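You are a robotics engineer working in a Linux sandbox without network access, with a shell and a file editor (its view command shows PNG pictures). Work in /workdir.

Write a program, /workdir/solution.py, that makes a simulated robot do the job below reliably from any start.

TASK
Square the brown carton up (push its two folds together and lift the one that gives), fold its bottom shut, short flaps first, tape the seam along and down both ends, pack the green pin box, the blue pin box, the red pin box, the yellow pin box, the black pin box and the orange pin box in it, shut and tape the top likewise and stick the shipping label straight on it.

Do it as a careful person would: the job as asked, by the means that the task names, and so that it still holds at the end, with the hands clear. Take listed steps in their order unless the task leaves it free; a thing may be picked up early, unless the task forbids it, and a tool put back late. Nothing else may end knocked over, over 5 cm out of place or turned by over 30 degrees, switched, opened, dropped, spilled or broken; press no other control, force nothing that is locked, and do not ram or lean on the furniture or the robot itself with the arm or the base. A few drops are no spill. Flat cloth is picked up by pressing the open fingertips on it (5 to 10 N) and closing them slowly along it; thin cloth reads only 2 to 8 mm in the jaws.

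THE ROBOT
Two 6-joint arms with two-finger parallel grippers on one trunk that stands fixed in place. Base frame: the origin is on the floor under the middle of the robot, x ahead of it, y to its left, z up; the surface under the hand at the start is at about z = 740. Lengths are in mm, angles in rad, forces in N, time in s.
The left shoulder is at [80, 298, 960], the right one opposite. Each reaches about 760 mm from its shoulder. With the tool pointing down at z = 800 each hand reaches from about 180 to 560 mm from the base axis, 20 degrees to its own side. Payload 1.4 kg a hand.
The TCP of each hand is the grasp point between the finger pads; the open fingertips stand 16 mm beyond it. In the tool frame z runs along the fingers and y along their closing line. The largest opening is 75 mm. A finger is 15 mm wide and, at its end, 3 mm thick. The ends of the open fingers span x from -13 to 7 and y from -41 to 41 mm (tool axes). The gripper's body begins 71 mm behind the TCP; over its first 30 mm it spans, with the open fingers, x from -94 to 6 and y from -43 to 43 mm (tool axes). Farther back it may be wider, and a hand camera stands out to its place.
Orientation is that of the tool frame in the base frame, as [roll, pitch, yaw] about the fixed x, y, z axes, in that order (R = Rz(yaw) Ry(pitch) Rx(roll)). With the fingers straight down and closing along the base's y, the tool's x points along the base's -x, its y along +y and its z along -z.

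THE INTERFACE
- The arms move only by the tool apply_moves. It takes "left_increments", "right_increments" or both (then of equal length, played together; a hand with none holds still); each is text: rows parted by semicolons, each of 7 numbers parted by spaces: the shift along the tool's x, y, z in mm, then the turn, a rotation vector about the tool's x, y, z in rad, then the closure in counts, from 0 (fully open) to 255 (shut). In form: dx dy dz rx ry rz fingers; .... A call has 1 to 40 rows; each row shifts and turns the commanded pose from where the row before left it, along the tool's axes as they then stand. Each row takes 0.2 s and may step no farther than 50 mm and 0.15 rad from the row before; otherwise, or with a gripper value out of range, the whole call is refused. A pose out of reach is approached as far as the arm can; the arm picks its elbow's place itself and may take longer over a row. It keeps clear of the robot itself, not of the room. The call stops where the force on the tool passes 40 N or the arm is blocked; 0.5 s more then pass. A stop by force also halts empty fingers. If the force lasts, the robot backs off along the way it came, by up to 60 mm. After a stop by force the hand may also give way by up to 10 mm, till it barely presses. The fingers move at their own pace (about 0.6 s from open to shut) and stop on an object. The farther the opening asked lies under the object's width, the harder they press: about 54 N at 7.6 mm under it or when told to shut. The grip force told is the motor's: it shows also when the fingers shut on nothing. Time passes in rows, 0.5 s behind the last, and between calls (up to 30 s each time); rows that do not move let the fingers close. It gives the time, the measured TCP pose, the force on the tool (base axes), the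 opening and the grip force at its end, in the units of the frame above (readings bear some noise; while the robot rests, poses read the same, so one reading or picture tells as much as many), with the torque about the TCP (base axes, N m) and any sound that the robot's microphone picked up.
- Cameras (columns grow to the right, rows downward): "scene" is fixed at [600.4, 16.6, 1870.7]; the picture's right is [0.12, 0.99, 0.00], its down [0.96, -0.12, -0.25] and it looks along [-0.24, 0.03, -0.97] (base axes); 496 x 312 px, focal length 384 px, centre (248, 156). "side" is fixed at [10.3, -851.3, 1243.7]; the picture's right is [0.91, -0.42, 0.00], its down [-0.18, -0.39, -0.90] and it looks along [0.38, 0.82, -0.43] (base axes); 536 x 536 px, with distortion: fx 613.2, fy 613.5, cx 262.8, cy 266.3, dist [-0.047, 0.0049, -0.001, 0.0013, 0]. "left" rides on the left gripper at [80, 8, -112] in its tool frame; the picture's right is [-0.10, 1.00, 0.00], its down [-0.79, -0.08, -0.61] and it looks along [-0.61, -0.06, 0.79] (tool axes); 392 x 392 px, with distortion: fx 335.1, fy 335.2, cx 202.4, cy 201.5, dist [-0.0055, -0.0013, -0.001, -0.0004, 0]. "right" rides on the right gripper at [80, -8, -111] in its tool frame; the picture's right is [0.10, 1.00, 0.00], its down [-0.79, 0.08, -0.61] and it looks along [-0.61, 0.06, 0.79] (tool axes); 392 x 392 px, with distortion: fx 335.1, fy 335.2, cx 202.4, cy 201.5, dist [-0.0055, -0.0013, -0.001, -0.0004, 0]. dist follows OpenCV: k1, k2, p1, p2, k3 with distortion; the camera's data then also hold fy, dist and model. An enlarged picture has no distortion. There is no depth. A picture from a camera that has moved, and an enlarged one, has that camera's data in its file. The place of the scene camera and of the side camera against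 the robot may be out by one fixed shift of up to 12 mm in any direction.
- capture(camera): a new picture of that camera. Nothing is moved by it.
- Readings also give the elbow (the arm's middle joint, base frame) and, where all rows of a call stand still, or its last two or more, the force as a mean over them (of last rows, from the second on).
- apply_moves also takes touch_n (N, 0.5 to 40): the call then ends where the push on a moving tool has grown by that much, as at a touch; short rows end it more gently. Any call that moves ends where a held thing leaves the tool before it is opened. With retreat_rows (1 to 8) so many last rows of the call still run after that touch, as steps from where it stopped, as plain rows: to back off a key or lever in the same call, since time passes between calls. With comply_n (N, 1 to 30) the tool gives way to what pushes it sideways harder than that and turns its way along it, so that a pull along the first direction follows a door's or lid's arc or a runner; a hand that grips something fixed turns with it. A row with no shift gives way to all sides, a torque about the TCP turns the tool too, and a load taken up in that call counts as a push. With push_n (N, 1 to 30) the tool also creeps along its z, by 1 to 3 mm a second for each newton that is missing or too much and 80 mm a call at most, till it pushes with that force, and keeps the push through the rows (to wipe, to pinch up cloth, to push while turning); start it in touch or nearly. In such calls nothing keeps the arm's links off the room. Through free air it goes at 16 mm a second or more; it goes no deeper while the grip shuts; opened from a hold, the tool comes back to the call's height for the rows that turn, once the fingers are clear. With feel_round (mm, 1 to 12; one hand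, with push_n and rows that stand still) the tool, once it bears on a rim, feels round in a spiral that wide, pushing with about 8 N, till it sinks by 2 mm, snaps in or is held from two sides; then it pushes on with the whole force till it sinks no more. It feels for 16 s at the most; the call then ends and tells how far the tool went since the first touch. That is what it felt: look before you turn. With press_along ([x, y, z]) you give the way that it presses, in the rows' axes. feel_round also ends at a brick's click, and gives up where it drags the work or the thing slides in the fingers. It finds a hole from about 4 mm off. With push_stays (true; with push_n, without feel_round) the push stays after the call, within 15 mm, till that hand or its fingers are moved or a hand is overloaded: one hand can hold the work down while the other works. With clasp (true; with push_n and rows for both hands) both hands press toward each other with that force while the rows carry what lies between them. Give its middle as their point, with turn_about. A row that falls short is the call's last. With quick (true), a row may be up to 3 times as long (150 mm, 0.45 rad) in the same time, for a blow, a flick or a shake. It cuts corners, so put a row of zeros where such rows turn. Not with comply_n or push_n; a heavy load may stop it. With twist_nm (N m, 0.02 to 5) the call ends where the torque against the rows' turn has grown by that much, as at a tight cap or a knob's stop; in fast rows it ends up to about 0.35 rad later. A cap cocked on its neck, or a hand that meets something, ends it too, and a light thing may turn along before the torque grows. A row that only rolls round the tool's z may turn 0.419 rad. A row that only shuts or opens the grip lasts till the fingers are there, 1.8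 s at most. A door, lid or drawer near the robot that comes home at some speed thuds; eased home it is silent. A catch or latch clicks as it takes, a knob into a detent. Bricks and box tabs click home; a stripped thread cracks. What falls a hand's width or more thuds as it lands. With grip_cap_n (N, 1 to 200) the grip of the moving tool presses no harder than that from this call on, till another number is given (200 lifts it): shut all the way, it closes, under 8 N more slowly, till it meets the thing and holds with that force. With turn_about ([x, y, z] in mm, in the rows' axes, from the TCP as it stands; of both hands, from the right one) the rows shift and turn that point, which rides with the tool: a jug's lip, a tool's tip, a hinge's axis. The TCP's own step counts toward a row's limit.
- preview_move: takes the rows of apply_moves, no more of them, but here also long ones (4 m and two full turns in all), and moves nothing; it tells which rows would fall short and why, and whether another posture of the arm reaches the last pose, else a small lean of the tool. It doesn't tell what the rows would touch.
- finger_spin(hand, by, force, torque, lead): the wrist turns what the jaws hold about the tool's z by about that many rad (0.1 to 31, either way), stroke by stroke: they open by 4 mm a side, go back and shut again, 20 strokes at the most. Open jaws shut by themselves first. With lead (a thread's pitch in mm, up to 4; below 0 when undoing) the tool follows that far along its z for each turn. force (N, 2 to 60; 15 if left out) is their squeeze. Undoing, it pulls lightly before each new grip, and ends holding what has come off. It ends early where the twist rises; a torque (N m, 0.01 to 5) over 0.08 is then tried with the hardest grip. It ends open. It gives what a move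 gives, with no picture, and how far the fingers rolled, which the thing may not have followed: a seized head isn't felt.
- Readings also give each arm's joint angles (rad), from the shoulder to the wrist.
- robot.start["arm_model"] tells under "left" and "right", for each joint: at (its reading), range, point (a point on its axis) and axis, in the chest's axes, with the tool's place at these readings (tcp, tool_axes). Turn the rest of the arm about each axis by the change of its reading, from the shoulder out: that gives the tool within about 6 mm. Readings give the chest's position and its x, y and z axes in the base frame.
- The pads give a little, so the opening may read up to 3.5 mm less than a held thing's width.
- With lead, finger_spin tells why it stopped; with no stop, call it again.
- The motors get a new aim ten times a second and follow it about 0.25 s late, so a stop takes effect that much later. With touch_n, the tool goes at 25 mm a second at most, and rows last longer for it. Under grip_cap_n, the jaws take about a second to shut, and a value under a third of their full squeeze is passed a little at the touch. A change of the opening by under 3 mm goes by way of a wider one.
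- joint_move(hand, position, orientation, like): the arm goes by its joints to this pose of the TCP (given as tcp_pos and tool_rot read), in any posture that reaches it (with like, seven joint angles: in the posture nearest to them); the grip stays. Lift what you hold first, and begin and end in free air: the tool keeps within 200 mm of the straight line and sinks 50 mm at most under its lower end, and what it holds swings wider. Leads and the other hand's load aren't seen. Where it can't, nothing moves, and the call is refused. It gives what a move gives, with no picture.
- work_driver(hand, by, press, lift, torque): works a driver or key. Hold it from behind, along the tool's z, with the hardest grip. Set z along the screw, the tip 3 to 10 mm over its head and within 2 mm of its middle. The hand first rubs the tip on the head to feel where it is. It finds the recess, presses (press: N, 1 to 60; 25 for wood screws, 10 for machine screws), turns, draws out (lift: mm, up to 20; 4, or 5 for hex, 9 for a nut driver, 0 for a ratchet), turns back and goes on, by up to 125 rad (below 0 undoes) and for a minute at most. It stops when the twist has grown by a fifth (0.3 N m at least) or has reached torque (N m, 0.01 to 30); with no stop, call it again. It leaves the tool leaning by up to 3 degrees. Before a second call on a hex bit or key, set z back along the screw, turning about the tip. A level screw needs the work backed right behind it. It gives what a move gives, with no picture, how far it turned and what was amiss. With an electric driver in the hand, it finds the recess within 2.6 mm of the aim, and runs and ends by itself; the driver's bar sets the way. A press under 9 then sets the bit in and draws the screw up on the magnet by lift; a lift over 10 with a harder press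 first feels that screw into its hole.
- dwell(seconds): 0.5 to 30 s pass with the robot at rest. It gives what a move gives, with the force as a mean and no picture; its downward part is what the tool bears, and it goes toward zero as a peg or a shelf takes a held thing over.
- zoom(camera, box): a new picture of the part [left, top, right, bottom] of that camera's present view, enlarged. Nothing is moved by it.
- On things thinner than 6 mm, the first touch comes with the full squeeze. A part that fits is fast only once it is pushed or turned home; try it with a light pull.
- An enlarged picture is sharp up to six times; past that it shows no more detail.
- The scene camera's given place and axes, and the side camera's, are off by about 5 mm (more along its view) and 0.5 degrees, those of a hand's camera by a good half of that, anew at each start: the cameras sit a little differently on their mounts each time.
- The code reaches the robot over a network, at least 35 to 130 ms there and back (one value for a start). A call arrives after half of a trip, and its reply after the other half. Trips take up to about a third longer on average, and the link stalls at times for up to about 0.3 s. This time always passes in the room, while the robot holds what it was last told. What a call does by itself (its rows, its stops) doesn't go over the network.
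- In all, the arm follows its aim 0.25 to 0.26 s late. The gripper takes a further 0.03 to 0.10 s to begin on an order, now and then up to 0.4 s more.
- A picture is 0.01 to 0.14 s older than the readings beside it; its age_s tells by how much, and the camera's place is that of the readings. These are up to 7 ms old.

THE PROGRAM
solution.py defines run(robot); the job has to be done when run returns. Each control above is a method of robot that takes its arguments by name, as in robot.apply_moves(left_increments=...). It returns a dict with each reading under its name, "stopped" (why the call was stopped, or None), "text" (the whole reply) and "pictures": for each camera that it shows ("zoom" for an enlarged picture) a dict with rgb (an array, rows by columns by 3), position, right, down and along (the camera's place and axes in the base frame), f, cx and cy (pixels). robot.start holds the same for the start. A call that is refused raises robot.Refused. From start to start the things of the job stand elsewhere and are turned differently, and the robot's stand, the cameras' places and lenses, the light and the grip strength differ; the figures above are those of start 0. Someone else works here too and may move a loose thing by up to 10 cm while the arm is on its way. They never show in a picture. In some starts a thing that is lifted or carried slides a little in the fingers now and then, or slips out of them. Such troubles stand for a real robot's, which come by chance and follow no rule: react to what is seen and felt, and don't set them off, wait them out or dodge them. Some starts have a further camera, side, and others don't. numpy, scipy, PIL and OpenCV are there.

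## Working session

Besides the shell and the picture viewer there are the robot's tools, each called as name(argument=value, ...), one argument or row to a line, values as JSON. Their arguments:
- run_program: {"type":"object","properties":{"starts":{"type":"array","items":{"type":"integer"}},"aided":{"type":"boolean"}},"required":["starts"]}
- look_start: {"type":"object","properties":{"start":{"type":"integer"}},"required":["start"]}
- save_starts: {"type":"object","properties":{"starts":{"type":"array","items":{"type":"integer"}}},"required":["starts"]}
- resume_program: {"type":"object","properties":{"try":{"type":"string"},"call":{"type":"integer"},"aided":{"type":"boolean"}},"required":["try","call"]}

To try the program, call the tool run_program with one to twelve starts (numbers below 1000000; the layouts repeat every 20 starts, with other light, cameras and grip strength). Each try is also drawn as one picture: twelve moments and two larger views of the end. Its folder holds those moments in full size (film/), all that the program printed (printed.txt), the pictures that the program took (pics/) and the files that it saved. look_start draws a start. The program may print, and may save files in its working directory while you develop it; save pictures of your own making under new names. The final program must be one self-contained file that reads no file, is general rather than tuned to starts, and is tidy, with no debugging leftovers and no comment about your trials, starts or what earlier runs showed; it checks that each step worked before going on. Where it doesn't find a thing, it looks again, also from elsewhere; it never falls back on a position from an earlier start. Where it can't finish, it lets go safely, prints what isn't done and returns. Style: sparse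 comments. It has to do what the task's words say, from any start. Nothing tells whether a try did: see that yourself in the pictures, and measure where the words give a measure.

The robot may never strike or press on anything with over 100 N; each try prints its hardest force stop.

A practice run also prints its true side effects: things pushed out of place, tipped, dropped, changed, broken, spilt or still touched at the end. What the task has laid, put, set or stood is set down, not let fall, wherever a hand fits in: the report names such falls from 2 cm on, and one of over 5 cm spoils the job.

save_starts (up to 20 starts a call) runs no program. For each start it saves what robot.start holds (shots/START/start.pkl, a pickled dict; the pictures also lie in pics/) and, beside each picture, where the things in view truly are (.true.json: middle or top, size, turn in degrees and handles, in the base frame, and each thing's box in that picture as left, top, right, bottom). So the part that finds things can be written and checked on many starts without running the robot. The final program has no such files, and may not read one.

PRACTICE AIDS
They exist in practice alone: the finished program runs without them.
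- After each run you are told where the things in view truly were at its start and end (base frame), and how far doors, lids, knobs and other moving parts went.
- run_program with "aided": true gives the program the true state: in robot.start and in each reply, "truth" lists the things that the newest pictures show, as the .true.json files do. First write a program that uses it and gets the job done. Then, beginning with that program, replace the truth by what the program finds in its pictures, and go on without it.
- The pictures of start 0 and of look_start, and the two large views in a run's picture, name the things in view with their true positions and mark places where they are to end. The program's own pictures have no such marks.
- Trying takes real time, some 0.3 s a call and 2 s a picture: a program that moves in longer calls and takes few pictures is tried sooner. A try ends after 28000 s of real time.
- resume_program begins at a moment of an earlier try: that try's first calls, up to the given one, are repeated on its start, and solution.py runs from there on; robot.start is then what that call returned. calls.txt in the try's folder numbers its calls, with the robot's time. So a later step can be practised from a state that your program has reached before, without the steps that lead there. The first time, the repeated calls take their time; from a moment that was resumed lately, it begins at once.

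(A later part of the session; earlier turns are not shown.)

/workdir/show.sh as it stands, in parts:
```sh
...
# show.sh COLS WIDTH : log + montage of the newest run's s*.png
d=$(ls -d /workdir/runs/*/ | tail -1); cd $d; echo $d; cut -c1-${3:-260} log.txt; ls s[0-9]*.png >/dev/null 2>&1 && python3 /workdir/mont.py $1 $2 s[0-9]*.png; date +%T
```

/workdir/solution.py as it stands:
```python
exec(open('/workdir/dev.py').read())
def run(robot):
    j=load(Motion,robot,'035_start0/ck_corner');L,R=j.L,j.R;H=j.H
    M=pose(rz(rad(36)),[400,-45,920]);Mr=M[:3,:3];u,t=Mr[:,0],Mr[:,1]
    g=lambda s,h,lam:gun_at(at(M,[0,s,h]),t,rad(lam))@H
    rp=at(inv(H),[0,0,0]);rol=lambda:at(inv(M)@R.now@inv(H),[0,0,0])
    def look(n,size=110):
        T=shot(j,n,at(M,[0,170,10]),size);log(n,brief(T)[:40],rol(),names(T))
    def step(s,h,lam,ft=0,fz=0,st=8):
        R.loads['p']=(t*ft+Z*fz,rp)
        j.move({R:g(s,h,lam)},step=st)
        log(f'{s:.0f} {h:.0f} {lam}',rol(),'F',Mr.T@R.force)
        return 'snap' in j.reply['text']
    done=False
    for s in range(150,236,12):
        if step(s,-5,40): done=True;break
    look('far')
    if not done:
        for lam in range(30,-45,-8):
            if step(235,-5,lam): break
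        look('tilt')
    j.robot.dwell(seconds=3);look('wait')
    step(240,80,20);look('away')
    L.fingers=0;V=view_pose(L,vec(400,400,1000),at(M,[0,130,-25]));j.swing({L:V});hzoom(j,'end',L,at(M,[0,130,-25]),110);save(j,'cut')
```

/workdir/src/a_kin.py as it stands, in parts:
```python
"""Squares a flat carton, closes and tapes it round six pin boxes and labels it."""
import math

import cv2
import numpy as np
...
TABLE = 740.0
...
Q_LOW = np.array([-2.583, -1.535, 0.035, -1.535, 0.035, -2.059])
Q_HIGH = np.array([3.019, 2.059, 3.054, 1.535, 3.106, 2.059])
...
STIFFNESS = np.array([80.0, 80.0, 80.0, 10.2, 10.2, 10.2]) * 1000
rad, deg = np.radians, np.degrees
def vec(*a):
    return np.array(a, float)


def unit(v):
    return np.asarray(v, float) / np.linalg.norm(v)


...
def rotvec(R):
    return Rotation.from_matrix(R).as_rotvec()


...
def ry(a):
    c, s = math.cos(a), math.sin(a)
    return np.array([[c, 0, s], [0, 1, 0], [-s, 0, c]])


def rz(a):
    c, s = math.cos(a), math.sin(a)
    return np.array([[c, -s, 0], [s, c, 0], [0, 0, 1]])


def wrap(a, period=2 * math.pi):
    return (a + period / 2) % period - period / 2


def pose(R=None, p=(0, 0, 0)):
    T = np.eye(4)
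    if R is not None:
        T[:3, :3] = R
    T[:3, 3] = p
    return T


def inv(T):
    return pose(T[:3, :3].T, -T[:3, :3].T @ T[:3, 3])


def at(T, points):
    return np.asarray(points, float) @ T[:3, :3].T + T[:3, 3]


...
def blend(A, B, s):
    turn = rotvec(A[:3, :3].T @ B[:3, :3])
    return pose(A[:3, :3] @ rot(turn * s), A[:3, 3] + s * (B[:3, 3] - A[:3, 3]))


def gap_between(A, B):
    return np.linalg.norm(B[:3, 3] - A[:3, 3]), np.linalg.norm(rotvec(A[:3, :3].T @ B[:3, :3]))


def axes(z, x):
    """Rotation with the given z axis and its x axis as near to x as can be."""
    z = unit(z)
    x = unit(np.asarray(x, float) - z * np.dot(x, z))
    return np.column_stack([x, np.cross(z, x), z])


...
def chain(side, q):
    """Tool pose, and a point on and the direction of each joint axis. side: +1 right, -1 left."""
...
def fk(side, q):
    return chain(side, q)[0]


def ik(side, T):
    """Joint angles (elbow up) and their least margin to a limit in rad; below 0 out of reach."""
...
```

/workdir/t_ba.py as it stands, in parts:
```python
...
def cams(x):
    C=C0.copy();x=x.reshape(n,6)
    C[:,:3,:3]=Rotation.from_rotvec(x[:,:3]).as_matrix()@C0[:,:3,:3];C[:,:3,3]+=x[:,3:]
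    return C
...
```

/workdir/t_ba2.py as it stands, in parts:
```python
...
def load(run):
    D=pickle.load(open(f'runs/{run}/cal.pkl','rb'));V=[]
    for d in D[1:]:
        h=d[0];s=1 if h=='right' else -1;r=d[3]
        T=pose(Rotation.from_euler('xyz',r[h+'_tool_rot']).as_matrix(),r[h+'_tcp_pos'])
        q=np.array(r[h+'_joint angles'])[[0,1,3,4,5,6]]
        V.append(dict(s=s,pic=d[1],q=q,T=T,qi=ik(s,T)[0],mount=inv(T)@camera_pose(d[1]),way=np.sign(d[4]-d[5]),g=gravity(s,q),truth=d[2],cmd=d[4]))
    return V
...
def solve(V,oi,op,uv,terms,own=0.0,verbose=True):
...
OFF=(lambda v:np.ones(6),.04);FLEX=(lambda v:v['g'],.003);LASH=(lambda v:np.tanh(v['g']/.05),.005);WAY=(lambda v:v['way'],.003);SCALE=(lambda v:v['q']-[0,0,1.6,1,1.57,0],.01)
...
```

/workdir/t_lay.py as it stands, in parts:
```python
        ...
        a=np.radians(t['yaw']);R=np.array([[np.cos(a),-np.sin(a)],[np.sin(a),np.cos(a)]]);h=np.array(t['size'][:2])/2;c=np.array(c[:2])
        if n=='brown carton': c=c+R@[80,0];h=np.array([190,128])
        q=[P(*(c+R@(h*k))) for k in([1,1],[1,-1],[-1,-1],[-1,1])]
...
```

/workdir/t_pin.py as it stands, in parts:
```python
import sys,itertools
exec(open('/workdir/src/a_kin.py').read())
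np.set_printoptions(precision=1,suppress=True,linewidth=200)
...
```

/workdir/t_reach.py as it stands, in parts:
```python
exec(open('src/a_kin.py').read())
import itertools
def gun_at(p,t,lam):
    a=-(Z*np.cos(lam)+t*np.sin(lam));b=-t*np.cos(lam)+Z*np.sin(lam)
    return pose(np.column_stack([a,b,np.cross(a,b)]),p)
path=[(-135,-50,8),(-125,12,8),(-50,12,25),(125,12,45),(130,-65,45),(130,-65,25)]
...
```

```bash
cd /workdir; cat > t_x.py <<'EOF'
import sys
exec(open('t_ba2.py').read().split("if __name__")[0])
LAG=(lambda v:v['cmd']-v['q'],.2)
for run in('004_start0','004_start9'):
    V=load(run);oi,op,uv=pickle.load(open(f'tmp/tr_{run}.pkl','rb'))
    print('lag deg',deg(np.mean([(v['cmd']-v['q'])*v['way'] for v in V],0)),deg(np.std([(v['cmd']-v['q'])*v['way'] for v in V],0)),'mean',deg(np.mean([(v['cmd']-v['q']) for v in V],0)),'g',np.mean([v['g'] for v in V],0),np.std([v['g'] for v in V],0))
    solve(V,oi,op,uv,[OFF,FLEX,LAG])
    solve(V,oi,op,uv,[OFF,FLEX,LAG,WAY])
    solve(V,oi,op,uv,[OFF,FLEX,WAY],own=rad(.06))
EOF
time python3 t_x.py 2>/dev/null; grep -h "STOP" runs/*/log.txt | cut -c10-200 | sed 's/^[0-9]* //' | sort | uniq -c | sort -rn | head
```

```text
lag deg [0.26 0.5  0.37 0.28 0.43 0.31] [0.23 0.28 0.32 0.26 0.19 0.26] mean [-0.06  0.01 -0.01  0.02 -0.04 -0.04] g [ 0.    6.28  5.3   0.43 -0.01 -0.  ] [0.   2.79 0.4  0.33 0.25 0.  ]
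med px 0.75 inl 0.60 box px rms nan 0
    [ 0.5  -0.22  0.1   0.29  2.45  1.88] [ 0.14  0.59 -0.96  0.75 -0.65 -1.62]
    [0.   0.05 0.03 0.58 0.86 0.  ] [ 0.    0.02  0.08  0.22  0.74 -0.  ]
    [-26.81  -5.56 -11.46 -11.15 -15.33 -19.56] [-25.93  -6.47  -7.03 -10.05 -10.7  -17.4 ]
    mount [-0.03  0.17  0.17 -2.38 -0.52  0.03] [-0.26 -0.05 -0.26 -0.31 -1.35  5.98]
med px 0.52 inl 0.74 box px rms nan 0
    [ 0.72  0.17 -0.01  0.24  2.44  1.59] [-0.07  0.56 -0.3   0.51 -0.58 -1.5 ]
    [0.   0.04 0.   0.72 0.55 0.  ] [ 0.    0.03 -0.01  0.33  0.92 -0.  ]
    [-13.28   4.09   1.91   2.49 -26.75 -22.47] [15.63 -0.32  1.05  3.53 10.47 13.43]
    [-0.11 -0.08 -0.08 -0.05  0.04  0.01] [-0.21 -0.03 -0.06 -0.07 -0.03 -0.13]
    mount [-0.03  0.17  0.08 -2.05 -0.61  0.25] [-0.23 -0.03 -0.14  0.07 -1.26  5.09]
med px 0.28 inl 0.83 box px rms nan 0
    [ 0.69  0.02 -0.4   0.29  2.49  1.77] [ 0.03  0.46 -0.61  0.23 -0.61 -1.79]
    [0.   0.05 0.08 0.42 0.4  0.  ] [ 0.    0.02  0.1   0.15  0.43 -0.  ]
    [-0.17 -0.07 -0.03 -0.02 -0.1  -0.08] [-0.18 -0.03 -0.04 -0.03 -0.03 -0.07]
    mount [-0.03  0.17  0.12 -1.7  -0.26 -0.48] [-0.25 -0.09 -0.09 -0.5  -1.13  4.31]
lag deg [0.27 0.48 0.41 0.3  0.53 0.37] [0.25 0.32 0.36 0.33 0.21 0.32] mean [-0.04 -0.08  0.03 -0.05 -0.01 -0.01] g [ 0.    6.26  5.3   0.43 -0.02  0.  ] [0.   2.8  0.4  0.32 0.25 0.  ]
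med px 0.58 inl 0.66 box px rms nan 0
    [-2.26  1.09 -0.38  5.89  0.79  0.28] [ 1.8   0.5   0.03  0.29 -1.03  3.79]
    [ 0.    0.02  0.11  0.29  1.52 -0.  ] [0.   0.05 0.03 0.18 0.42 0.  ]
    [-14.85  -4.55  -4.59 -16.43   3.68   5.13] [-32.11  -1.42   0.23   2.91 -13.18  -5.02]
    mount [ 0.04 -0.02 -0.02 -0.57 -2.71  4.03] [-0.17 -0.12 -0.09 -1.46  2.16 -0.37]
med px 0.43 inl 0.76 box px rms nan 0
    [-2.12  0.91 -0.09  6.12  0.83  0.13] [ 1.64  0.19  0.62  0.05 -1.02  3.68]
    [ 0.    0.03  0.01  0.36  1.23 -0.  ] [ 0.    0.04 -0.04  0.28  0.51  0.  ]
    [-3.45  6.26  5.27 -9.36 14.61  3.75] [15.79  0.33 14.16 14.95 10.28 24.86]
    [-0.14 -0.15 -0.07 -0.01 -0.13 -0.08] [-0.19 -0.01 -0.14 -0.08 -0.05 -0.23]
    mount [ 0.05  0.04  0.06 -0.95 -2.44  4.1 ] [-0.04 -0.13  0.08 -1.15  2.43  0.26]
med px 0.30 inl 0.82 box px rms nan 0
    [-2.31  0.56 -0.77  5.77  0.8   0.1 ] [ 1.69  0.28 -0.07  0.08 -1.01  3.41]
    [0.   0.04 0.18 0.39 0.6  0.  ] [0.   0.03 0.05 0.09 0.11 0.  ]
    [-0.25 -0.09 -0.   -0.02 -0.09 -0.17] [-0.16 -0.03 -0.01 -0.02 -0.01 -0.07]
    mount [ 0.03  0.09  0.1  -1.02 -2.13  3.43] [-0.07 -0.21 -0.03 -1.38  2.42 -0.02]
      1 stopped in row 8 (right hand): the force on the tool changed by as much as was asked; the commanded pose now l
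      1 stopped in row 8 (right hand): the arm was blocked; the commanded pose is now the measured one
      1 stopped in row 7 (left hand): the force on the tool changed by as much as was asked; the commanded pose now li
      1 stopped in row 5 (right hand): the force on the tool changed by as much as was asked; the commanded pose now l
      1 stopped in row 4 (right hand): the held thing left the tool; the commanded pose is now the measured one
      1 stopped in row 3 (right hand): the held thing left the tool; the commanded pose is now the measured one
      1 stopped in row 2 (right hand): the force on the tool passed its limit at 44 N (the readings are from after the
      1 stopped in row 15 (right hand): the arm was blocked; the commanded pose is now the measured one
      1 stopped in row 11 (right hand): the arm was blocked; the commanded pose is now the measured one
real	0m23.760s
user	0m30.855s
sys	0m4.958s
```

```bash
cd /workdir; python3 - <<'EOF'
import json,glob,pickle,numpy as np
for s in range(20):
    th={}
    for f in glob.glob(f'shots/{s}/pics/*.true.json'):
        d=json.load(open(f));d=d.get('things',d)
        for t in d:
            if 'size' in t and 'centre' in t: th[(t['name'],tuple(t['centre']))]=t
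    st=pickle.load(open(f'shots/{s}/start.pkl','rb'));p=st['pictures']
    print(s,sorted({(t['name'][:3],tuple(t['size']),t['foot_top_z'][0]) for t in th.values()}),np.round(p['scene']['position']),p['scene']['f'],p['scene'].get('dist'),p['left']['f'],p['left'].get('dist'),np.round(st['left_tcp_pos']),np.round(st['right_tcp_pos']))
EOF
grep -h "STOP" runs/*/log.txt | cut -c1-200 | head -0; grep -h -m3 "commanded pose" runs/*/calls.txt runs/*/printed.txt | sort -u | head -8
```

```text
0 [('bro', (220.0, 96.0, 4.0), 740.0), ('pin', (75.0, 44.0, 30.0), 740.0), ('shi', (76.0, 114.0, 0.0), 814.0)] [ 600.   17. 1871.] 383.7 None 335.1 [-0.0055 -0.0013 -0.001  -0.0004  0.    ] [ 283.  274. 1014.] [273.  12. 957.]
1 [('bro', (220.0, 96.0, 4.0), 740.0), ('pin', (75.0, 44.0, 30.0), 740.0), ('shi', (76.0, 114.0, 0.0), 814.0)] [ 626.  216. 1809.] 346.3 None 335.1 [-0.0055 -0.0013 -0.001  -0.0004  0.    ] [323. 380. 956.] [272. -10. 956.]
2 [('bro', (220.0, 96.0, 4.0), 740.0), ('pin', (75.0, 44.0, 30.0), 740.0), ('shi', (76.0, 114.0, 0.0), 814.0)] [ 422.  320. 1826.] 315.2 None 335.1 [-0.0055 -0.0013 -0.001  -0.0004  0.    ] [270. 288. 999.] [272.  10. 957.]
3 [('bro', (220.0, 96.0, 4.0), 740.0), ('pin', (75.0, 44.0, 30.0), 740.0), ('shi', (76.0, 114.0, 0.0), 814.0)] [ 378.  224. 2211.] 364.2 None 335.1 [-0.0055 -0.0013 -0.001  -0.0004  0.    ] [304. 334. 955.] [271.  20. 957.]
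4 [('bro', (220.0, 96.0, 4.0), 740.0), ('pin', (75.0, 44.0, 30.0), 740.0), ('shi', (76.0, 114.0, 0.0), 814.0)] [  34.  -88. 1883.] 398.0 None 335.1 [-0.0055 -0.0013 -0.001  -0.0004  0.    ] [ 323.  229. 1000.] [272. -35. 990.]
5 [('bro', (220.0, 96.0, 4.0), 740.0), ('pin', (75.0, 44.0, 30.0), 740.0), ('shi', (76.0, 114.0, 0.0), 814.0)] [ -70.  348. 2160.] 418.0 None 335.1 [-0.0055 -0.0013 -0.001  -0.0004  0.    ] [230. 319. 982.] [272.  28. 978.]
6 [('bro', (220.0, 96.0, 4.0), 740.0), ('pin', (75.0, 44.0, 30.0), 740.0), ('shi', (76.0, 114.0, 0.0), 814.0)] [ 223. -572. 2183.] 379.7 None 335.1 [-0.0055 -0.0013 -0.001  -0.0004  0.    ] [303. 138. 956.] [266. -55. 957.]
7 [('bro', (220.0, 96.0, 4.0), 740.0), ('pin', (75.0, 44.0, 30.0), 740.0), ('shi', (76.0, 114.0, 0.0), 814.0)] [-102.  -60. 2147.] 428.6 None 335.1 [-0.0055 -0.0013 -0.001  -0.0004  0.    ] [362. 279. 956.] [ 317. -102.  956.]
8 [('bro', (220.0, 96.0, 4.0), 740.0), ('pin', (75.0, 44.0, 30.0), 740.0), ('shi', (76.0, 114.0, 0.0), 814.0)] [ 593.  319. 1812.] 304.3 None 335.1 [-0.0055 -0.0013 -0.001  -0.0004  0.    ] [ 291.  268. 1027.] [273. -25. 956.]
9 [('bro', (220.0, 96.0, 4.0), 740.0), ('pin', (75.0, 44.0, 30.0), 740.0), ('shi', (76.0, 114.0, 0.0), 814.0)] [  40.  -96. 1838.] 381.1 None 335.1 [-0.0055 -0.0013 -0.001  -0.0004  0.    ] [244. 363. 951.] [268.  45. 956.]
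10 [('pin', (75.0, 44.0, 30.0), 740.0), ('shi', (76.0, 114.0, 0.0), 814.0)] [ 528. -506. 2170.] 343.7 None 335.1 [-0.0055 -0.0013 -0.001  -0.0004  0.    ] [341. 200. 956.] [ 258.  -86. 1001.]
11 [('bro', (220.0, 96.0, 4.0), 740.0), ('pin', (75.0, 44.0, 30.0), 740.0), ('shi', (76.0, 114.0, 0.0), 814.0)] [ 555. -353. 1842.] 245.0 None 335.1 [-0.0055 -0.0013 -0.001  -0.0004  0.    ] [282. 277. 955.] [270. -38. 956.]
12 [('bro', (220.0, 96.0, 4.0), 740.0), ('pin', (75.0, 44.0, 30.0), 740.0), ('shi', (76.0, 114.0, 0.0), 814.0)] [ -90.  359. 2175.] 428.6 None 335.1 [-0.0055 -0.0013 -0.001  -0.0004  0.    ] [309. 325. 976.] [272.  29. 955.]
13 [('bro', (220.0, 96.0, 4.0), 740.0), ('pin', (75.0, 44.0, 30.0), 740.0), ('shi', (76.0, 114.0, 0.0), 814.0)] [ 555.  127. 1863.] 368.8 None 335.1 [-0.0055 -0.0013 -0.001  -0.0004  0.    ] [ 266.  294. 1003.] [271.  25. 956.]
14 [('bro', (220.0, 96.0, 4.0), 740.0), ('pin', (75.0, 44.0, 30.0), 740.0), ('shi', (76.0, 114.0, 0.0), 814.0)] [ 478. -170. 1853.] 281.7 None 335.1 [-0.0055 -0.0013 -0.001  -0.0004  0.    ] [329. 343. 999.] [269.  24. 977.]
15 [('bro', (220.0, 96.0, 4.0), 740.0), ('pin', (75.0, 44.0, 30.0), 740.0), ('shi', (76.0, 114.0, 0.0), 814.0)] [ 462. -364. 1880.] 238.6 None 335.1 [-0.0055 -0.0013 -0.001  -0.0004  0.    ] [ 279.  184. 1003.] [261. -83. 991.]
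16 [('bro', (220.0, 96.0, 4.0), 740.0), ('pin', (75.0, 44.0, 30.0), 740.0), ('shi', (76.0, 114.0, 0.0), 814.0)] [  58.  174. 1812.] 428.6 None 335.1 [-0.0055 -0.0013 -0.001  -0.0004  0.    ] [324. 362. 996.] [274.  -4. 956.]
17 [('pin', (75.0, 44.0, 30.0), 740.0), ('shi', (76.0, 114.0, 0.0), 814.0)] [ 173. -255. 1876.] 378.7 None 335.1 [-0.0055 -0.0013 -0.001  -0.0004  0.    ] [ 201.  519. 1023.] [274.  -6. 956.]
18 [('bro', (220.0, 96.0, 4.0), 740.0), ('pin', (75.0, 44.0, 30.0), 740.0), ('shi', (76.0, 114.0, 0.0), 814.0)] [  63.  -80. 1862.] 380.6 None 335.1 [-0.0055 -0.0013 -0.001  -0.0004  0.    ] [307. 249. 995.] [270. -45. 984.]
19 [('bro', (220.0, 96.0, 4.0), 740.0), ('pin', (75.0, 44.0, 30.0), 740.0), ('shi', (76.0, 114.0, 0.0), 814.0)] [ 509.   97. 2223.] 404.9 None 335.1 [-0.0055 -0.0013 -0.001  -0.0004  0.    ] [283. 381. 956.] [272.  38. 957.]
stopped in row 13 (right hand): the force on the tool changed by as much as was asked; the commanded pose now lies on the row's line, as far along as the tool got
touch t 22.7 stop stopped in row 13 (right hand): the force on the tool changed by as much as was asked; the commanded pose now lies on the row's line, as far along as the tool got [275.0, -238.0, 756.2] [-3.136, 0.009, -3.138] [0.2, -0.1, 0.2] 0.2 [] False 25.5
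```

```bash
cd /workdir; mkdir -p old; cp -r src old/src1; cp dev.py old/dev1.py; python3 - <<'EOF'
s=open('src/a_kin.py').read()
s=s.replace('''import math

import cv2''','''import itertools
import math

import cv2''')
s+='''

def tip(point, z, x, back=16.0):
    """Tool pose with the fingertips at a point."""
    R = axes(z, x)
    return pose(R, np.asarray(point, float) - back * R[:, 2])


HAND = np.array([[-68, 0, -90, 44], [-20, 0, -90, 44], [-44, 0, -135, 40], [-32, 0, -52, 26], [-12, 0, -20, 14],
                 [40, 0, -110, 10], [80, 0, -112, 18]], float)


def body(side, q, opening=0.0, load=None):
    """The arm as balls (x, y, z, radius), the hand and its load last."""
    T, points, _ = chain(side, q)
    knee = points[2] + rz(side * q[0]) @ ry(q[1] + q[2] - math.pi / 2) @ vec(60, 0, 60)
    links = [np.linspace([*a, r], [*b, r], n) for a, b, r, n in
             ((points[1], points[2], 40, 7), (knee, points[3], 36, 5), (points[3], points[4], 40, 3))]
    fingers = [[x, s * (opening / 2 + y), z, r] for s in (-1, 1) for x, y, z, r in ((-2, 2, 10, 6), (-10, 4, -25, 12))]
    hand = np.vstack([HAND, fingers] + ([] if load is None else [load]))
    return np.vstack(links + [np.c_[at(T, hand[:, :3]), hand[:, 3]]])


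def between(balls, others):
    return (np.linalg.norm(balls[:, None, :3] - others[:, :3], axis=2) - balls[:, 3:] - others[:, 3]).min()


def outside(balls, block):
    """Least distance of the balls from a block: its pose and half sizes."""
    d = abs(at(inv(block[0]), balls[:, :3])) - block[1]
    return (np.linalg.norm(np.maximum(d, 0), axis=1) + np.minimum(d.max(1), 0) - balls[:, 3]).min()
'''
open('src/a_kin.py','w').write(s)
EOF
cat > src/b_motion.py <<'EOF'


PLAY = rad([0.17, 0.06, 0.03, 0.03, 0.06, 0.08])
FLEX = vec(0.04, 0.04, 0.05, 0.055, 0.055, 0.03)
PLATFORM = (pose(None, [0, 0, 850]), vec(135, 410, 42))
MAST = (pose(None, [-22, 0, 1200]), vec(32, 32, 330))
PARK = vec(-0.9, -0.45, 1.85, 1.1, 1.57, 0)


class Failed(Exception):
    pass


class Arm:
    """One arm. Poses handed in and out are true ones; the motors' frame differs by the joint offsets."""

    def __init__(self, name, start):
        self.name, self.side = name, 1 if name == "right" else -1
        self.offset, self.bias, self.way = np.zeros((3, 6))
        self.fingers, self.loads, self.held = 0, {}, None
        self.q = None
        self.take(start)
        self.cmd, self.last, self.lost = self.read.copy(), None, False
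        self.nominal_mount = self.mount = inv(self.read) @ camera_pose(start["pictures"][name])

    def take(self, reply):
        n = self.name
        self.read = pose(Rotation.from_euler("xyz", reply[n + "_tool_rot"]).as_matrix(), reply[n + "_tcp_pos"])
        q = np.array(reply[n + "_joint angles"])[[0, 1, 3, 4, 5, 6]]
        if self.q is not None:
            self.way = np.clip(self.way + (q - self.q) / 0.003, -1, 1)
        self.q = q
        self.force = np.array(reply.get(n + "_mean force", reply[n + "_force"]), float)
        self.gap, self.squeeze = reply[n + "_finger_gap"], reply[n + "_gripper_force"]

    @property
    def strain(self):
        return ik(self.side, self.cmd)[0] - self.q

    @property
    def links(self):
        """Joint angles beyond the gears' play and give, without the offsets."""
        return self.q - PLAY * self.way - FLEX * self.strain

    @property
    def now(self):
        return fk(self.side, self.links + self.offset)

    @property
    def aim(self):
        return self.last if self.last is not None else self.now

    def give(self, q):
        """How far the joints yield to the loads: each a force that the hand exerts, and its point in the tool."""
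        if not self.loads:
            return np.zeros(6)
        T, points, ways = chain(self.side, q)
        torque = sum((np.cross(at(T, p) - points, f) * ways).sum(1) for f, p in self.loads.values())
        return torque / STIFFNESS * (1 + FLEX)

    def motor(self, T):
        q = ik(self.side, T)[0]
        q = q - self.offset + self.bias + self.give(q)
        return fk(self.side, np.clip(q, Q_LOW + 0.004, Q_HIGH - 0.004))

    def margin(self, T):
        q, m = ik(self.side, T)
        q = q - self.offset
        return min(m + 0.03, (q - Q_LOW).min(), (Q_HIGH - q).min())

    def balls(self, q=None):
        return body(self.side, self.q + self.offset if q is None else q, 75 * (1 - self.fingers / 255), self.held)


def camera_pose(picture):
    R = np.array([picture["right"], picture["down"], picture["along"]], float).T
    return pose(Rotation.from_matrix(R).as_matrix(), picture["position"])


def counts(opening):
    return int(round(min(255, max(0, 255 * (1 - opening / 75)))))


class Motion:
    def __init__(self, robot):
        self.robot = robot
        self.L, self.R = Arm("left", robot.start), Arm("right", robot.start)
        self.reply, self.heard = robot.start, ""
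        self.blocks = {"table": (pose(None, [400, 0, TABLE - 50]), vec(600, 1000, 50)),
                       "leaflet": (pose(ry(0.42), [560, 0, 850]), vec(25, 330, 200))}

    def took(self, reply):
        self.reply = reply
        self.L.take(reply)
        self.R.take(reply)
        self.heard += "".join(line for line in reply["text"].splitlines() if line.startswith("heard"))

    def other(self, arm):
        return self.L if arm is self.R else self.R

    def play(self, plans, **options):
        """Sends motor poses, a row each. Returns why it stopped, or None."""
        total = len(next(iter(plans.values())))
        for first in range(0, total, 40):
            text = {}
            for arm, poses in plans.items():
                rows, last = [], arm.cmd
                for T in poses[first:first + 40]:
                    D = inv(last) @ T
                    rows.append(" ".join(f"{v:.5f}" for v in [*D[:3, 3], *rotvec(D[:3, :3])]) + f" {arm.fingers}")
                    last = T
                text[arm.name + "_increments"] = ";".join(rows)
            self.took(self.robot.apply_moves(**text, **options))
            stopped = self.reply["stopped"]
            for arm, poses in plans.items():
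                part = poses[first:first + 40]
                short = arm.name + " hand out of reach" in self.reply["text"]
                if stopped:
                    arm.cmd = arm.read if "measured one" in stopped else nearest_on([arm.cmd] + part, arm.read)
                else:
                    arm.cmd = part[-1]
                arm.lost |= bool(stopped) or short
            if stopped:
                return stopped
        return None

    def move(self, paths, step=30.0, turn=0.1, rest=0, **options):
        """Straight lines through true poses; the arms pass their waypoints together."""
        paths = {arm: [p] if isinstance(p, np.ndarray) else list(p) for arm, p in paths.items()}
        count = max(len(p) for p in paths.values())
        paths = {arm: [arm.aim] + p + p[-1:] * (count - len(p)) for arm, p in paths.items()}
        plans = {arm: [] for arm in paths}
        for k in range(count):
            gaps = np.array([gap_between(p[k], p[k + 1]) for p in paths.values()])
            n = max(1, math.ceil(max(gaps[:, 0].max() / step, gaps[:, 1].max() / turn) - 1e-6))
            for arm, p in paths.items():
                plans[arm] += [arm.motor(blend(p[k], p[k + 1], (i + 1) / n)) for i in range(n)]
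        for arm, p in paths.items():
            plans[arm] = eased(arm, arm.motor(p[0]), plans[arm])
        stopped = self.play(refined({arm: p + p[-1:] * rest for arm, p in plans.items()}), **options)
        for arm, p in paths.items():
            arm.last = None if stopped else p[-1]
        return stopped

    def hold(self, *arms, rows=2, **options):
        return self.play({arm: [arm.cmd] * rows for arm in arms}, **options)

    def grip(self, arm, opening, **options):
        arm.fingers = counts(opening)
        return self.hold(arm, rows=1, **options)

    def settle(self, *arms, tolerance=1.8, tries=3):
        """Trims the joint commands until the readings match the aims; for free air."""
        for _ in range(tries):
            off = {arm: arm.aim for arm in arms
                   if max(np.divide(gap_between(arm.now, arm.aim), (1, 0.01))) > tolerance}
            if not off:
                return
            for arm, T in off.items():
                arm.bias = np.clip(arm.bias + 0.9 * (ik(arm.side, T)[0] - arm.links - arm.offset), -0.2, 0.2)
            self.move(off)

    def room(self, arm, q, ignore=(), other=None):
        """Least distance of the arm, at these joint angles, from all that it could meet."""
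        balls = arm.balls(q)
        blocks = [b for name, b in self.blocks.items() if name not in ignore]
        gaps = [outside(balls[4:], b) for b in blocks + [PLATFORM, MAST]]
        gaps.append(between(balls[15:], np.vstack([balls[:5], [60, -300 * arm.side, 920, 50]])))
        if "arm" not in ignore:
            gaps.append(between(balls, self.other(arm).balls() if other is None else other) - 30)
        return min(gaps)

    def route(self, arm, goal, ignore=()):
        """Joint waypoints to the goal that keep clear of everything."""
        first = ik(arm.side, arm.aim)[0]
        ends = [min(18, self.room(arm, q, ignore) - 3) for q in (first, goal)]

        def shortfall(qs):
            worst = 0
            for a, b in zip(qs, qs[1:]):
                for q in np.linspace(a, b, 2 + int(abs(b - a).max() / 0.09))[1:]:
                    need = min(18, *(e + 40 * abs(q - end).max() for e, end in zip(ends, (first, goal))))
                    worst = max(worst, need - self.room(arm, q, ignore))
                    if worst > least:
                        return worst
            return worst

        def raised(q, by):
            return np.clip(q + by * vec(0, -0.9, 0.25, 0.4, 0, 0), Q_LOW + 0.05, Q_HIGH - 0.05)

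        rng = np.random.default_rng(0)
        middle = (first + goal) / 2
        options = [[], [raised(middle, 0.3)], [raised(first, 0.3), raised(goal, 0.3)], [raised(middle, 0.6)],
                   [raised(first, 0.6), raised(goal, 0.6)], [raised(first, 0.3), PARK, raised(goal, 0.3)]]
        options += [[np.clip(raised(middle, 0.4) + rng.normal(0, 0.2 + k / 150, 6), Q_LOW + 0.1, Q_HIGH - 0.1)]
                    for k in range(60)]
        best, least = None, math.inf
        for via in options:
            if all(abs(ik(arm.side, fk(arm.side, q))[0] - q).max() < 1e-3 for q in via):
                lack = shortfall([first] + via + [goal])
                if lack < least:
                    best, least = via, lack
                if lack <= 0:
                    break
        return [first] + best + [goal]

    def travel(self, goals, rate=0.12, ignore=()):
        """Goes by the joints, through free air, to poses or joint angles."""
        goals = {arm: T if T.ndim == 2 else fk(arm.side, T) for arm, T in goals.items()}
        plans = {}
        for arm, T in goals.items():
            self.resume(arm)
            qs = self.route(arm, ik(arm.side, T)[0], ignore + (("arm",) if len(goals) > 1 else ()))
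            path = [q for a, b in zip(qs, qs[1:]) for q in np.linspace(a, b, 2 + int(abs(b - a).max() / rate))[1:]]
            before = arm.motor(arm.aim)
            if arm.held is None:
                arm.bias = np.zeros(6)
            plans[arm] = eased(arm, arm.motor(arm.aim), [arm.motor(fk(arm.side, q)) for q in path])
        count = max(len(p) for p in plans.values())
        stopped = self.play(refined({arm: p + p[-1:] * (count - len(p)) for arm, p in plans.items()}))
        for arm, T in goals.items():
            arm.last = None if stopped else T
        return stopped

    def resume(self, arm):
        """After a stop the commanded pose is known only roughly; this sets it anew."""
        if arm.lost:
            T = arm.motor(arm.now)
            try:
                self.took(self.robot.joint_move(hand=arm.name, position=list(T[:3, 3]),
                                                orientation=list(Rotation.from_matrix(T[:3, :3]).as_euler("xyz"))))
                arm.cmd, arm.last, arm.lost = T, None, False
            except self.robot.Refused:
                pass

    def park(self, *arms):
        self.travel({arm: PARK for arm in arms})


def eased(arm, first, poses, rows=5):
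    """Spreads a change of trim or load over the first rows."""
    jump = ik(arm.side, arm.cmd)[0] - ik(arm.side, first)[0]
    rows = min(rows, len(poses))
    return [fk(arm.side, ik(arm.side, T)[0] + jump * (1 - (i + 1) / rows)) if i + 1 < rows else T
            for i, T in enumerate(poses)]


def refined(plans):
    """Splits rows that are too long for the robot."""
    out = {arm: [] for arm in plans}
    last = {arm: arm.cmd for arm in plans}
    for k in range(len(next(iter(plans.values())))):
        gaps = np.array([gap_between(last[arm], p[k]) for arm, p in plans.items()])
        n = max(1, math.ceil(max(gaps[:, 0].max() / 48, gaps[:, 1].max() / 0.145)))
        for arm, p in plans.items():
            out[arm] += [blend(last[arm], p[k], (i + 1) / n) for i in range(n)]
            last[arm] = p[k]
    return out


def nearest_on(poses, T):
    """The pose on a polyline of poses that is nearest to T."""
    best, least = poses[0], math.inf
    for A, B in zip(poses, poses[1:]):
        d = np.r_[B[:3, 3] - A[:3, 3], 100 * rotvec(B[:3, :3] @ A[:3, :3].T)]
        e = np.r_[T[:3, 3] - A[:3, 3], 100 * rotvec(T[:3, :3] @ A[:3, :3].T)]
        s = min(1.0, max(0.0, d @ e / (d @ d + 1e-9)))
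        miss = np.linalg.norm(e - s * d)
        if miss < least:
            best, least = blend(A, B, s), miss
    return best
EOF
sed -i '/before = arm.motor(arm.aim)/d' src/b_motion.py
cat > t_x.py <<'EOF'
import pickle,time
for f in('a_kin','b_motion'): exec(open(f'/workdir/src/{f}.py').read())
np.set_printoptions(precision=2,suppress=True,linewidth=200)
class Rb: start=pickle.load(open('shots/0/start.pkl','rb'))
j=Motion(Rb);V=pickle.load(open('tmp/views.pkl','rb'))
print(fk(1,PARK)[:3,3],j.room(j.R,PARK))
for arm in(j.L,j.R):
    Q=[q for s,q in V if s==arm.side]
    c=lambda a,b:max(abs(a-b).max(),gap_between(fk(arm.side,a),fk(arm.side,b))[1]*.85)
    D=np.array([[c(a,b) for b in Q+[PARK]] for a in Q+[PARK]])
    best=min(itertools.permutations(range(8)),key=lambda p:D[8,p[0]]+D[p[-1],8]+sum(D[a,b] for a,b in zip(p,p[1:])))
    arm.last=fk(arm.side,PARK)
    for i in best:
        t=time.time();r=j.route(arm,Q[i],('arm',));print(Q[i].round(2).tolist(),',',round(j.room(arm,Q[i],('arm',))),len(r),round(c(r[0],r[-1]),2),round(time.time()-t,2));arm.last=fk(arm.side,Q[i])
EOF
python3 t_x.py
```

```text
[ 212.38 -491.81 1079.64] 97.63495834707979
[-0.46, 0.59, 1.19, 1.4, 0.49, 0.05] , 123 2 1.21 0.02
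[-0.37, 0.18, 2.52, 0.48, 0.41, 0.6] , 65 2 1.33 0.02
[0.75, -0.79, 2.22, 0.61, 1.66, 0.89] , 121 2 1.25 0.02
[1.29, -0.42, 2.06, 1.15, 2.18, 1.67] , 35 2 0.78 0.01
[0.25, 0.63, 1.06, 1.31, 1.27, 0.38] , 61 2 1.29 0.02
[0.67, 0.41, 1.62, 1.43, 2.29, -0.65] , 133 2 1.59 0.02
[1.19, -0.04, 2.48, 0.11, 2.64, -1.78] , 64 2 1.32 0.02
[0.53, 0.11, 2.42, -0.48, 2.16, -0.69] , 80 2 1.48 0.02
[-0.03, 0.55, 1.32, 1.25, 0.51, 1.41] , 81 2 1.48 0.01
[0.01, -0.42, 2.37, 0.17, 0.85, 1.86] , 189 2 1.08 0.01
[1.1, -0.35, 2.2, 1.07, 2.2, 1.79] , 87 2 1.35 0.01
[0.74, -0.1, 2.52, -0.11, 1.69, 0.72] , 40 2 1.18 0.01
[0.16, 0.14, 2.35, -0.5, 0.94, 0.25] , 64 2 0.75 0.01
[0.95, -0.19, 1.44, 1.2, 2.13, -1.61] , 157 2 2.04 0.01
[0.38, 0.36, 0.99, 1.37, 1.44, 0.37] , 153 2 2.07 0.01
[-0.22, 0.65, 1.25, 1.33, 0.84, -0.18] , 51 2 0.6 0.0
```

```bash
cd /workdir; cat > src/c_vision.py <<'EOF'


TOUR = {"left": [[-0.46, 0.59, 1.19, 1.4, 0.49, 0.05], [-0.37, 0.18, 2.52, 0.48, 0.41, 0.6],
                 [0.75, -0.79, 2.22, 0.61, 1.66, 0.89], [1.2, -0.42, 2.06, 1.15, 2.12, 1.67],
                 [0.25, 0.63, 1.06, 1.31, 1.27, 0.38], [0.67, 0.41, 1.62, 1.4, 2.29, -0.65],
                 [1.19, -0.04, 2.48, 0.11, 2.64, -1.78], [0.53, 0.11, 2.42, -0.48, 2.16, -0.69]],
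        "right": [[0.95, -0.19, 1.44, 1.2, 2.13, -1.61], [0.16, 0.14, 2.35, -0.5, 0.94, 0.25],
                  [0.38, 0.36, 0.99, 1.37, 1.44, 0.37], [-0.22, 0.65, 1.25, 1.33, 0.84, -0.18],
                  [0.74, -0.1, 2.52, -0.11, 1.69, 0.72], [1.1, -0.35, 2.2, 1.07, 2.2, 1.79],
                  [0.01, -0.42, 2.37, 0.17, 0.85, 1.86], [-0.03, 0.55, 1.32, 1.25, 0.51, 1.41]]}


class View:
    """A picture without distortion and the place of its camera."""

    def __init__(self, picture, T, arm=None):
        self.rgb, self.T = np.ascontiguousarray(picture["rgb"]), T
        self.f, self.centre = picture["f"], vec(picture["cx"], picture["cy"]) - 0.5
        self.side, self.links = (arm.side, arm.links) if arm else (0, None)
        self.free = np.ones(self.rgb.shape[:2], np.uint8)

    def pixels(self, points):
        c = at(inv(self.T), points)
        return self.f * c[..., :2] / np.maximum(c[..., 2:], 1) + self.centre

    def rays(self, pixels):
        d = (np.asarray(pixels, float) - self.centre) / self.f
        return np.concatenate([d, np.ones_like(d[..., :1])], -1) @ self.T[:3, :3].T

    def on_level(self, pixels, z):
        d = self.rays(pixels)
        return self.T[:3, 3] + d * (z - self.T[2, 3]) / np.minimum(d[..., 2:], -1e-3)

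    def hide(self, balls):
        for c, r in zip(at(inv(self.T), balls[:, :3]), balls[:, 3]):
            if c[2] > r + 10:
                u = np.clip(self.f * c[:2] / c[2] + self.centre, -1e4, 1e4)
                cv2.circle(self.free, (int(u[0]), int(u[1])), int(1.15 * self.f * r / c[2]) + 2, 0, -1)


class Sight(Motion):
    def __init__(self, robot):
        super().__init__(robot)
        picture = robot.start["pictures"]["scene"]
        self.scene = View(picture, camera_pose(picture))

    def hand_view(self, arm, box=(0, 0, 392, 392)):
        picture = self.robot.zoom(camera=arm.name, box=[int(v) for v in box])["pictures"]["zoom"]
        view = View(picture, arm.now @ arm.mount, arm)
        half = arm.gap / 2
        for s in (-1, 1):
            finger = [[9, s * (half - 1), 19], [9, s * (half + 5), 19], [9, s * (half + 14), -20],
                      [9, s * (half + 50), -75], [9, s * (half - 2), -75], [-16, s * (half - 2), 19],
                      [-60, s * (half - 2), -50], [-16, s * (half + 5), 19]]
            outline = cv2.convexHull(view.pixels(at(arm.now, finger)).astype(np.int32))
            cv2.fillConvexPoly(view.free, outline, 0)
        view.hide(self.other(arm).balls()[4:])
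        return view

    def scene_view(self, middle, reach):
        """Enlarges the scene camera's picture round a point."""
        corners = self.scene.pixels(np.asarray(middle) + reach * np.array([X, -X, Y, -Y, (X + Y) * 0.75,
                                                                          (X - Y) * 0.75, (Y - X) * 0.75, -(X + Y) * 0.75]))
        size = self.scene.rgb.shape[1::-1]
        low, high = np.clip(corners.min(0), 0, np.subtract(size, 40)), np.clip(corners.max(0) + 1, 40, size)
        picture = self.robot.zoom(camera="scene", box=[int(v) for v in (*low, *high)])["pictures"]["zoom"]
        view = View(picture, self.scene.T)
        for arm in (self.L, self.R):
            view.hide(arm.balls())
        return view
EOF
cat > dev.py <<'EOF'
# development harness: exec'd by the experiment solution.py
import glob as _g, pickle, time, os, sys, traceback
for _f in sorted(_g.glob('/workdir/src/*.py')): exec(compile(open(_f).read(),_f,'exec'))
from PIL import Image
np.set_printoptions(precision=1,suppress=True,linewidth=200)
_log=open('log.txt','a') if '/runs/' in os.getcwd() else sys.stdout
def log(*a):
    print(*a,file=_log,flush=True)
class Counting:
    def __init__(s,robot,n=0):
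        s.r=robot;s.n=n;s.start=robot.start;s.Refused=robot.Refused;s.t=robot.start.get('t',0);s.truth={};s.pics=0;s.note(robot.start)
    def note(s,r):
        s.last=r.get('truth') or []
        for t in s.last: s.truth[t['name']+(str([round(v/60) for v in t['centre']]) if t['name']=='pin box' else '')]=t
    def __getattr__(s,k):
        f=getattr(s.r,k)
        def g(**kw):
            s.n+=1
            r=f(**kw)
            s.t=r.get('t',s.t)
            if 'truth' in r: s.note(r)
            if r.get('stopped'): log('   STOP',s.n,r['stopped'][:90])
            h=[l for l in r['text'].split('\n') if l.startswith('heard') and set(l[7:].split(', '))!={'rip'}]
            if h: log('   SOUND',s.n,h)
            if 'short by' in r.get('text',''): log('   TEXT',s.n,[l for l in r['text'].split('\n') if 'short by' in l][0][:200])
            return r
        return g
def plain(v):
    if isinstance(v,View): return ('VIEW',v.__dict__)
    if isinstance(v,list): return [plain(x) for x in v]
    if isinstance(v,dict): return {k:plain(x) for k,x in v.items()}
    return v
def unplain(v):
    if isinstance(v,tuple) and len(v)==2 and isinstance(v[0],str) and v[0]=='VIEW':
        o=View.__new__(View);o.__dict__.update(v[1]);return o
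    if isinstance(v,list): return [unplain(x) for x in v]
    if isinstance(v,dict): return {k:unplain(x) for k,x in v.items()}
    return v
def save(j,name):
    d=plain({k:v for k,v in j.__dict__.items() if k not in('robot','L','R','reply')})
    pickle.dump((j.robot.n,d,j.L.__dict__,j.R.__dict__,j.robot.truth),open(f'ck_{name}.pkl','wb'));log('CHECKPOINT',name,'call',j.robot.n,'t',j.robot.t)
def load(cls,robot,path):
    n,d,l,r,truth=pickle.load(open('/workdir/runs/'+path+'.pkl','rb'))
    j=cls.__new__(cls);j.__dict__.update(unplain(d))
    if robot is not None: j.robot=Counting(robot,n);j.reply=robot.start;j.robot.truth=truth
    else: j.truth=truth
    j.L=Arm.__new__(Arm);j.L.__dict__.update(l);j.R=Arm.__new__(Arm);j.R.__dict__.update(r)
    return j
_k=[0]
def keep(rgb,name):
    _k[0]+=1;Image.fromarray(rgb).save(f's{_k[0]:02d}_{name}.png')
def shot(j,name,centre,size=250,cam='side'):
    if cam not in j.cams: cam='scene'
    p=j.cams[cam];c=at(inv(camera_pose(p)),centre);u=p['f']*c[:2]/c[2]+[p['cx'],p['cy']];h=p['f']*size/c[2]
    H,W=p['shape'][:2];hx=h*W/H
    r=j.robot.zoom(camera=cam,box=[int(max(0,u[0]-hx)),int(max(0,u[1]-h)),int(min(W,u[0]+hx)),int(min(H,u[1]+h))])
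    keep(r['pictures']['zoom']['rgb'],name+'_'+cam);return r.get('truth')
def cams_of(robot): return {c:{**{k:v for k,v in p.items() if k!='rgb'},'shape':p['rgb'].shape} for c,p in robot.start['pictures'].items()}
def state(j,tag='',arms=None):
    log(tag,'n',j.robot.n,*[f"| {a.name[0]} now {a.now[:3,3]} aim-now {a.aim[:3,3]-a.now[:3,3]} dr {deg(rotvec(a.aim[:3,:3]@a.now[:3,:3].T))} F {a.force} gap {a.gap}" for a in arms or (j.L,j.R)])
def brief(T):
    s=[]
    for t in T or []:
        n=t['name'].replace('brown carton','C')
        if 'now' in t: s.append(f"{''.join(w[0] for w in n.split()[1:])}={t['now']:.0f}" if 'wall' not in n else f"{n.split()[1]}W={t['now']:.0f}")
        elif n in('C','red tape gun'): s.append(f"{n[-3:]}{[int(v) for v in t['centre']]} yaw{t['yaw']:.0f} tilt{t['tilt']}")
    return ' '.join(sorted(s))
def fresh(robot,cls):
    j=cls(Counting(robot));j.cams=cams_of(robot);return j
def tget(T,name):
    return next((t for t in T or [] if t['name']==name or t['name']=='brown carton '+name),None)
def mg(arm,Ts): return np.round([arm.margin(T) for T in Ts],2).tolist()
def look2(j,n,c,size=220):
    T=shot(j,n,vec(*c),size);T2=j.robot.capture(camera='scene').get('truth') or [];T=list({t['name']:t for t in (T or [])+T2}.values());log(n,brief(T));return T
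EOF
cat > t_x.py <<'EOF'
exec(open('dev.py').read())
class Rb: start=pickle.load(open('shots/0/start.pkl','rb'))
j=Motion(Rb)
Ls=[PARK]+[np.array(q) for q in TOUR['left']]+[PARK];Rs=[PARK]+[np.array(q) for q in TOUR['right']]+[PARK]
for k in range(9):
    c=min(between(j.L.balls(Ls[k]+(Ls[k+1]-Ls[k])*a),j.R.balls(Rs[k]+(Rs[k+1]-Rs[k])*b)) for a in np.linspace(0,1,6) for b in np.linspace(0,1,6))
    j.L.last=fk(-1,Ls[k]);j.R.last=fk(1,Rs[k])
    print(k,round(c),abs(Ls[k+1]-Ls[k]).max().round(2),abs(Rs[k+1]-Rs[k]).max().round(2),len(j.route(j.L,Ls[k+1],('arm',))),len(j.route(j.R,Rs[k+1],('arm',))))
EOF
python3 t_x.py
cat > solution.py <<'EOF'
exec(open('/workdir/dev.py').read())
def run(robot):
    j=fresh(robot,Sight);L,R=j.L,j.R
    j.park(L,R);D={}
    r=j.robot.capture(camera='scene');D['whole']=View(r['pictures']['scene'],j.scene.T)
    D['scene']=[j.scene_view(p,s) for p,s in(([420,330,760],240),([570,0,860],260),([380,-30,750],280),([400,-430,780],260))]
    D['tour']=[]
    for a,b in zip(TOUR['left'],TOUR['right']):
        j.travel({L:np.array(a),R:np.array(b)});D['tour']+=[j.hand_view(L),j.hand_view(R)]
    j.park(L,R);T=list(j.robot.truth.values());D['val']=[]
    B=[t for t in T if t['name']=='pin box'];g=tget(T,'red tape gun');la=tget(T,'shipping label');c=tget(T,'brown carton')
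    def over(arm,p,yaw,h=130):
        az=math.atan2(p[1]+300*arm.side,p[0]-60);r=math.hypot(p[1]+300*arm.side,p[0]-60);yaw=az+wrap(yaw-az,math.pi)
        z=unit(-Z+max(0,r-400)/300*vec(math.cos(az),math.sin(az),0));return pose(axes(z,-vec(math.cos(yaw),math.sin(yaw),0)),np.array(p)-z*h)
    Rg=[over(R,np.array(g['centre'])+[-40,0,0],rad(g['yaw']),170) if g else PARK,over(R,la['centre'],0,150),over(R,np.array(c['centre'])+[-30,-200,0],0,190) if c else PARK]
    for b,G in zip(B[:3],Rg):
        j.travel({L:over(L,b['centre'],rad(b['yaw'])),R:G});D['val']+=[j.hand_view(L),j.hand_view(R)]
    j.D=D;save(j,'cal')
EOF
```

```text
0 309 1.08 1.85 2 2
1 281 1.33 1.86 2 2
2 193 1.25 1.87 2 2
3 198 0.78 0.6 2 2
4 84 1.29 1.44 2 2
5 113 1.03 1.18 2 2
6 39 1.29 1.35 2 2
7 180 1.09 1.08 2 2
8 229 1.58 1.41 2 2
```

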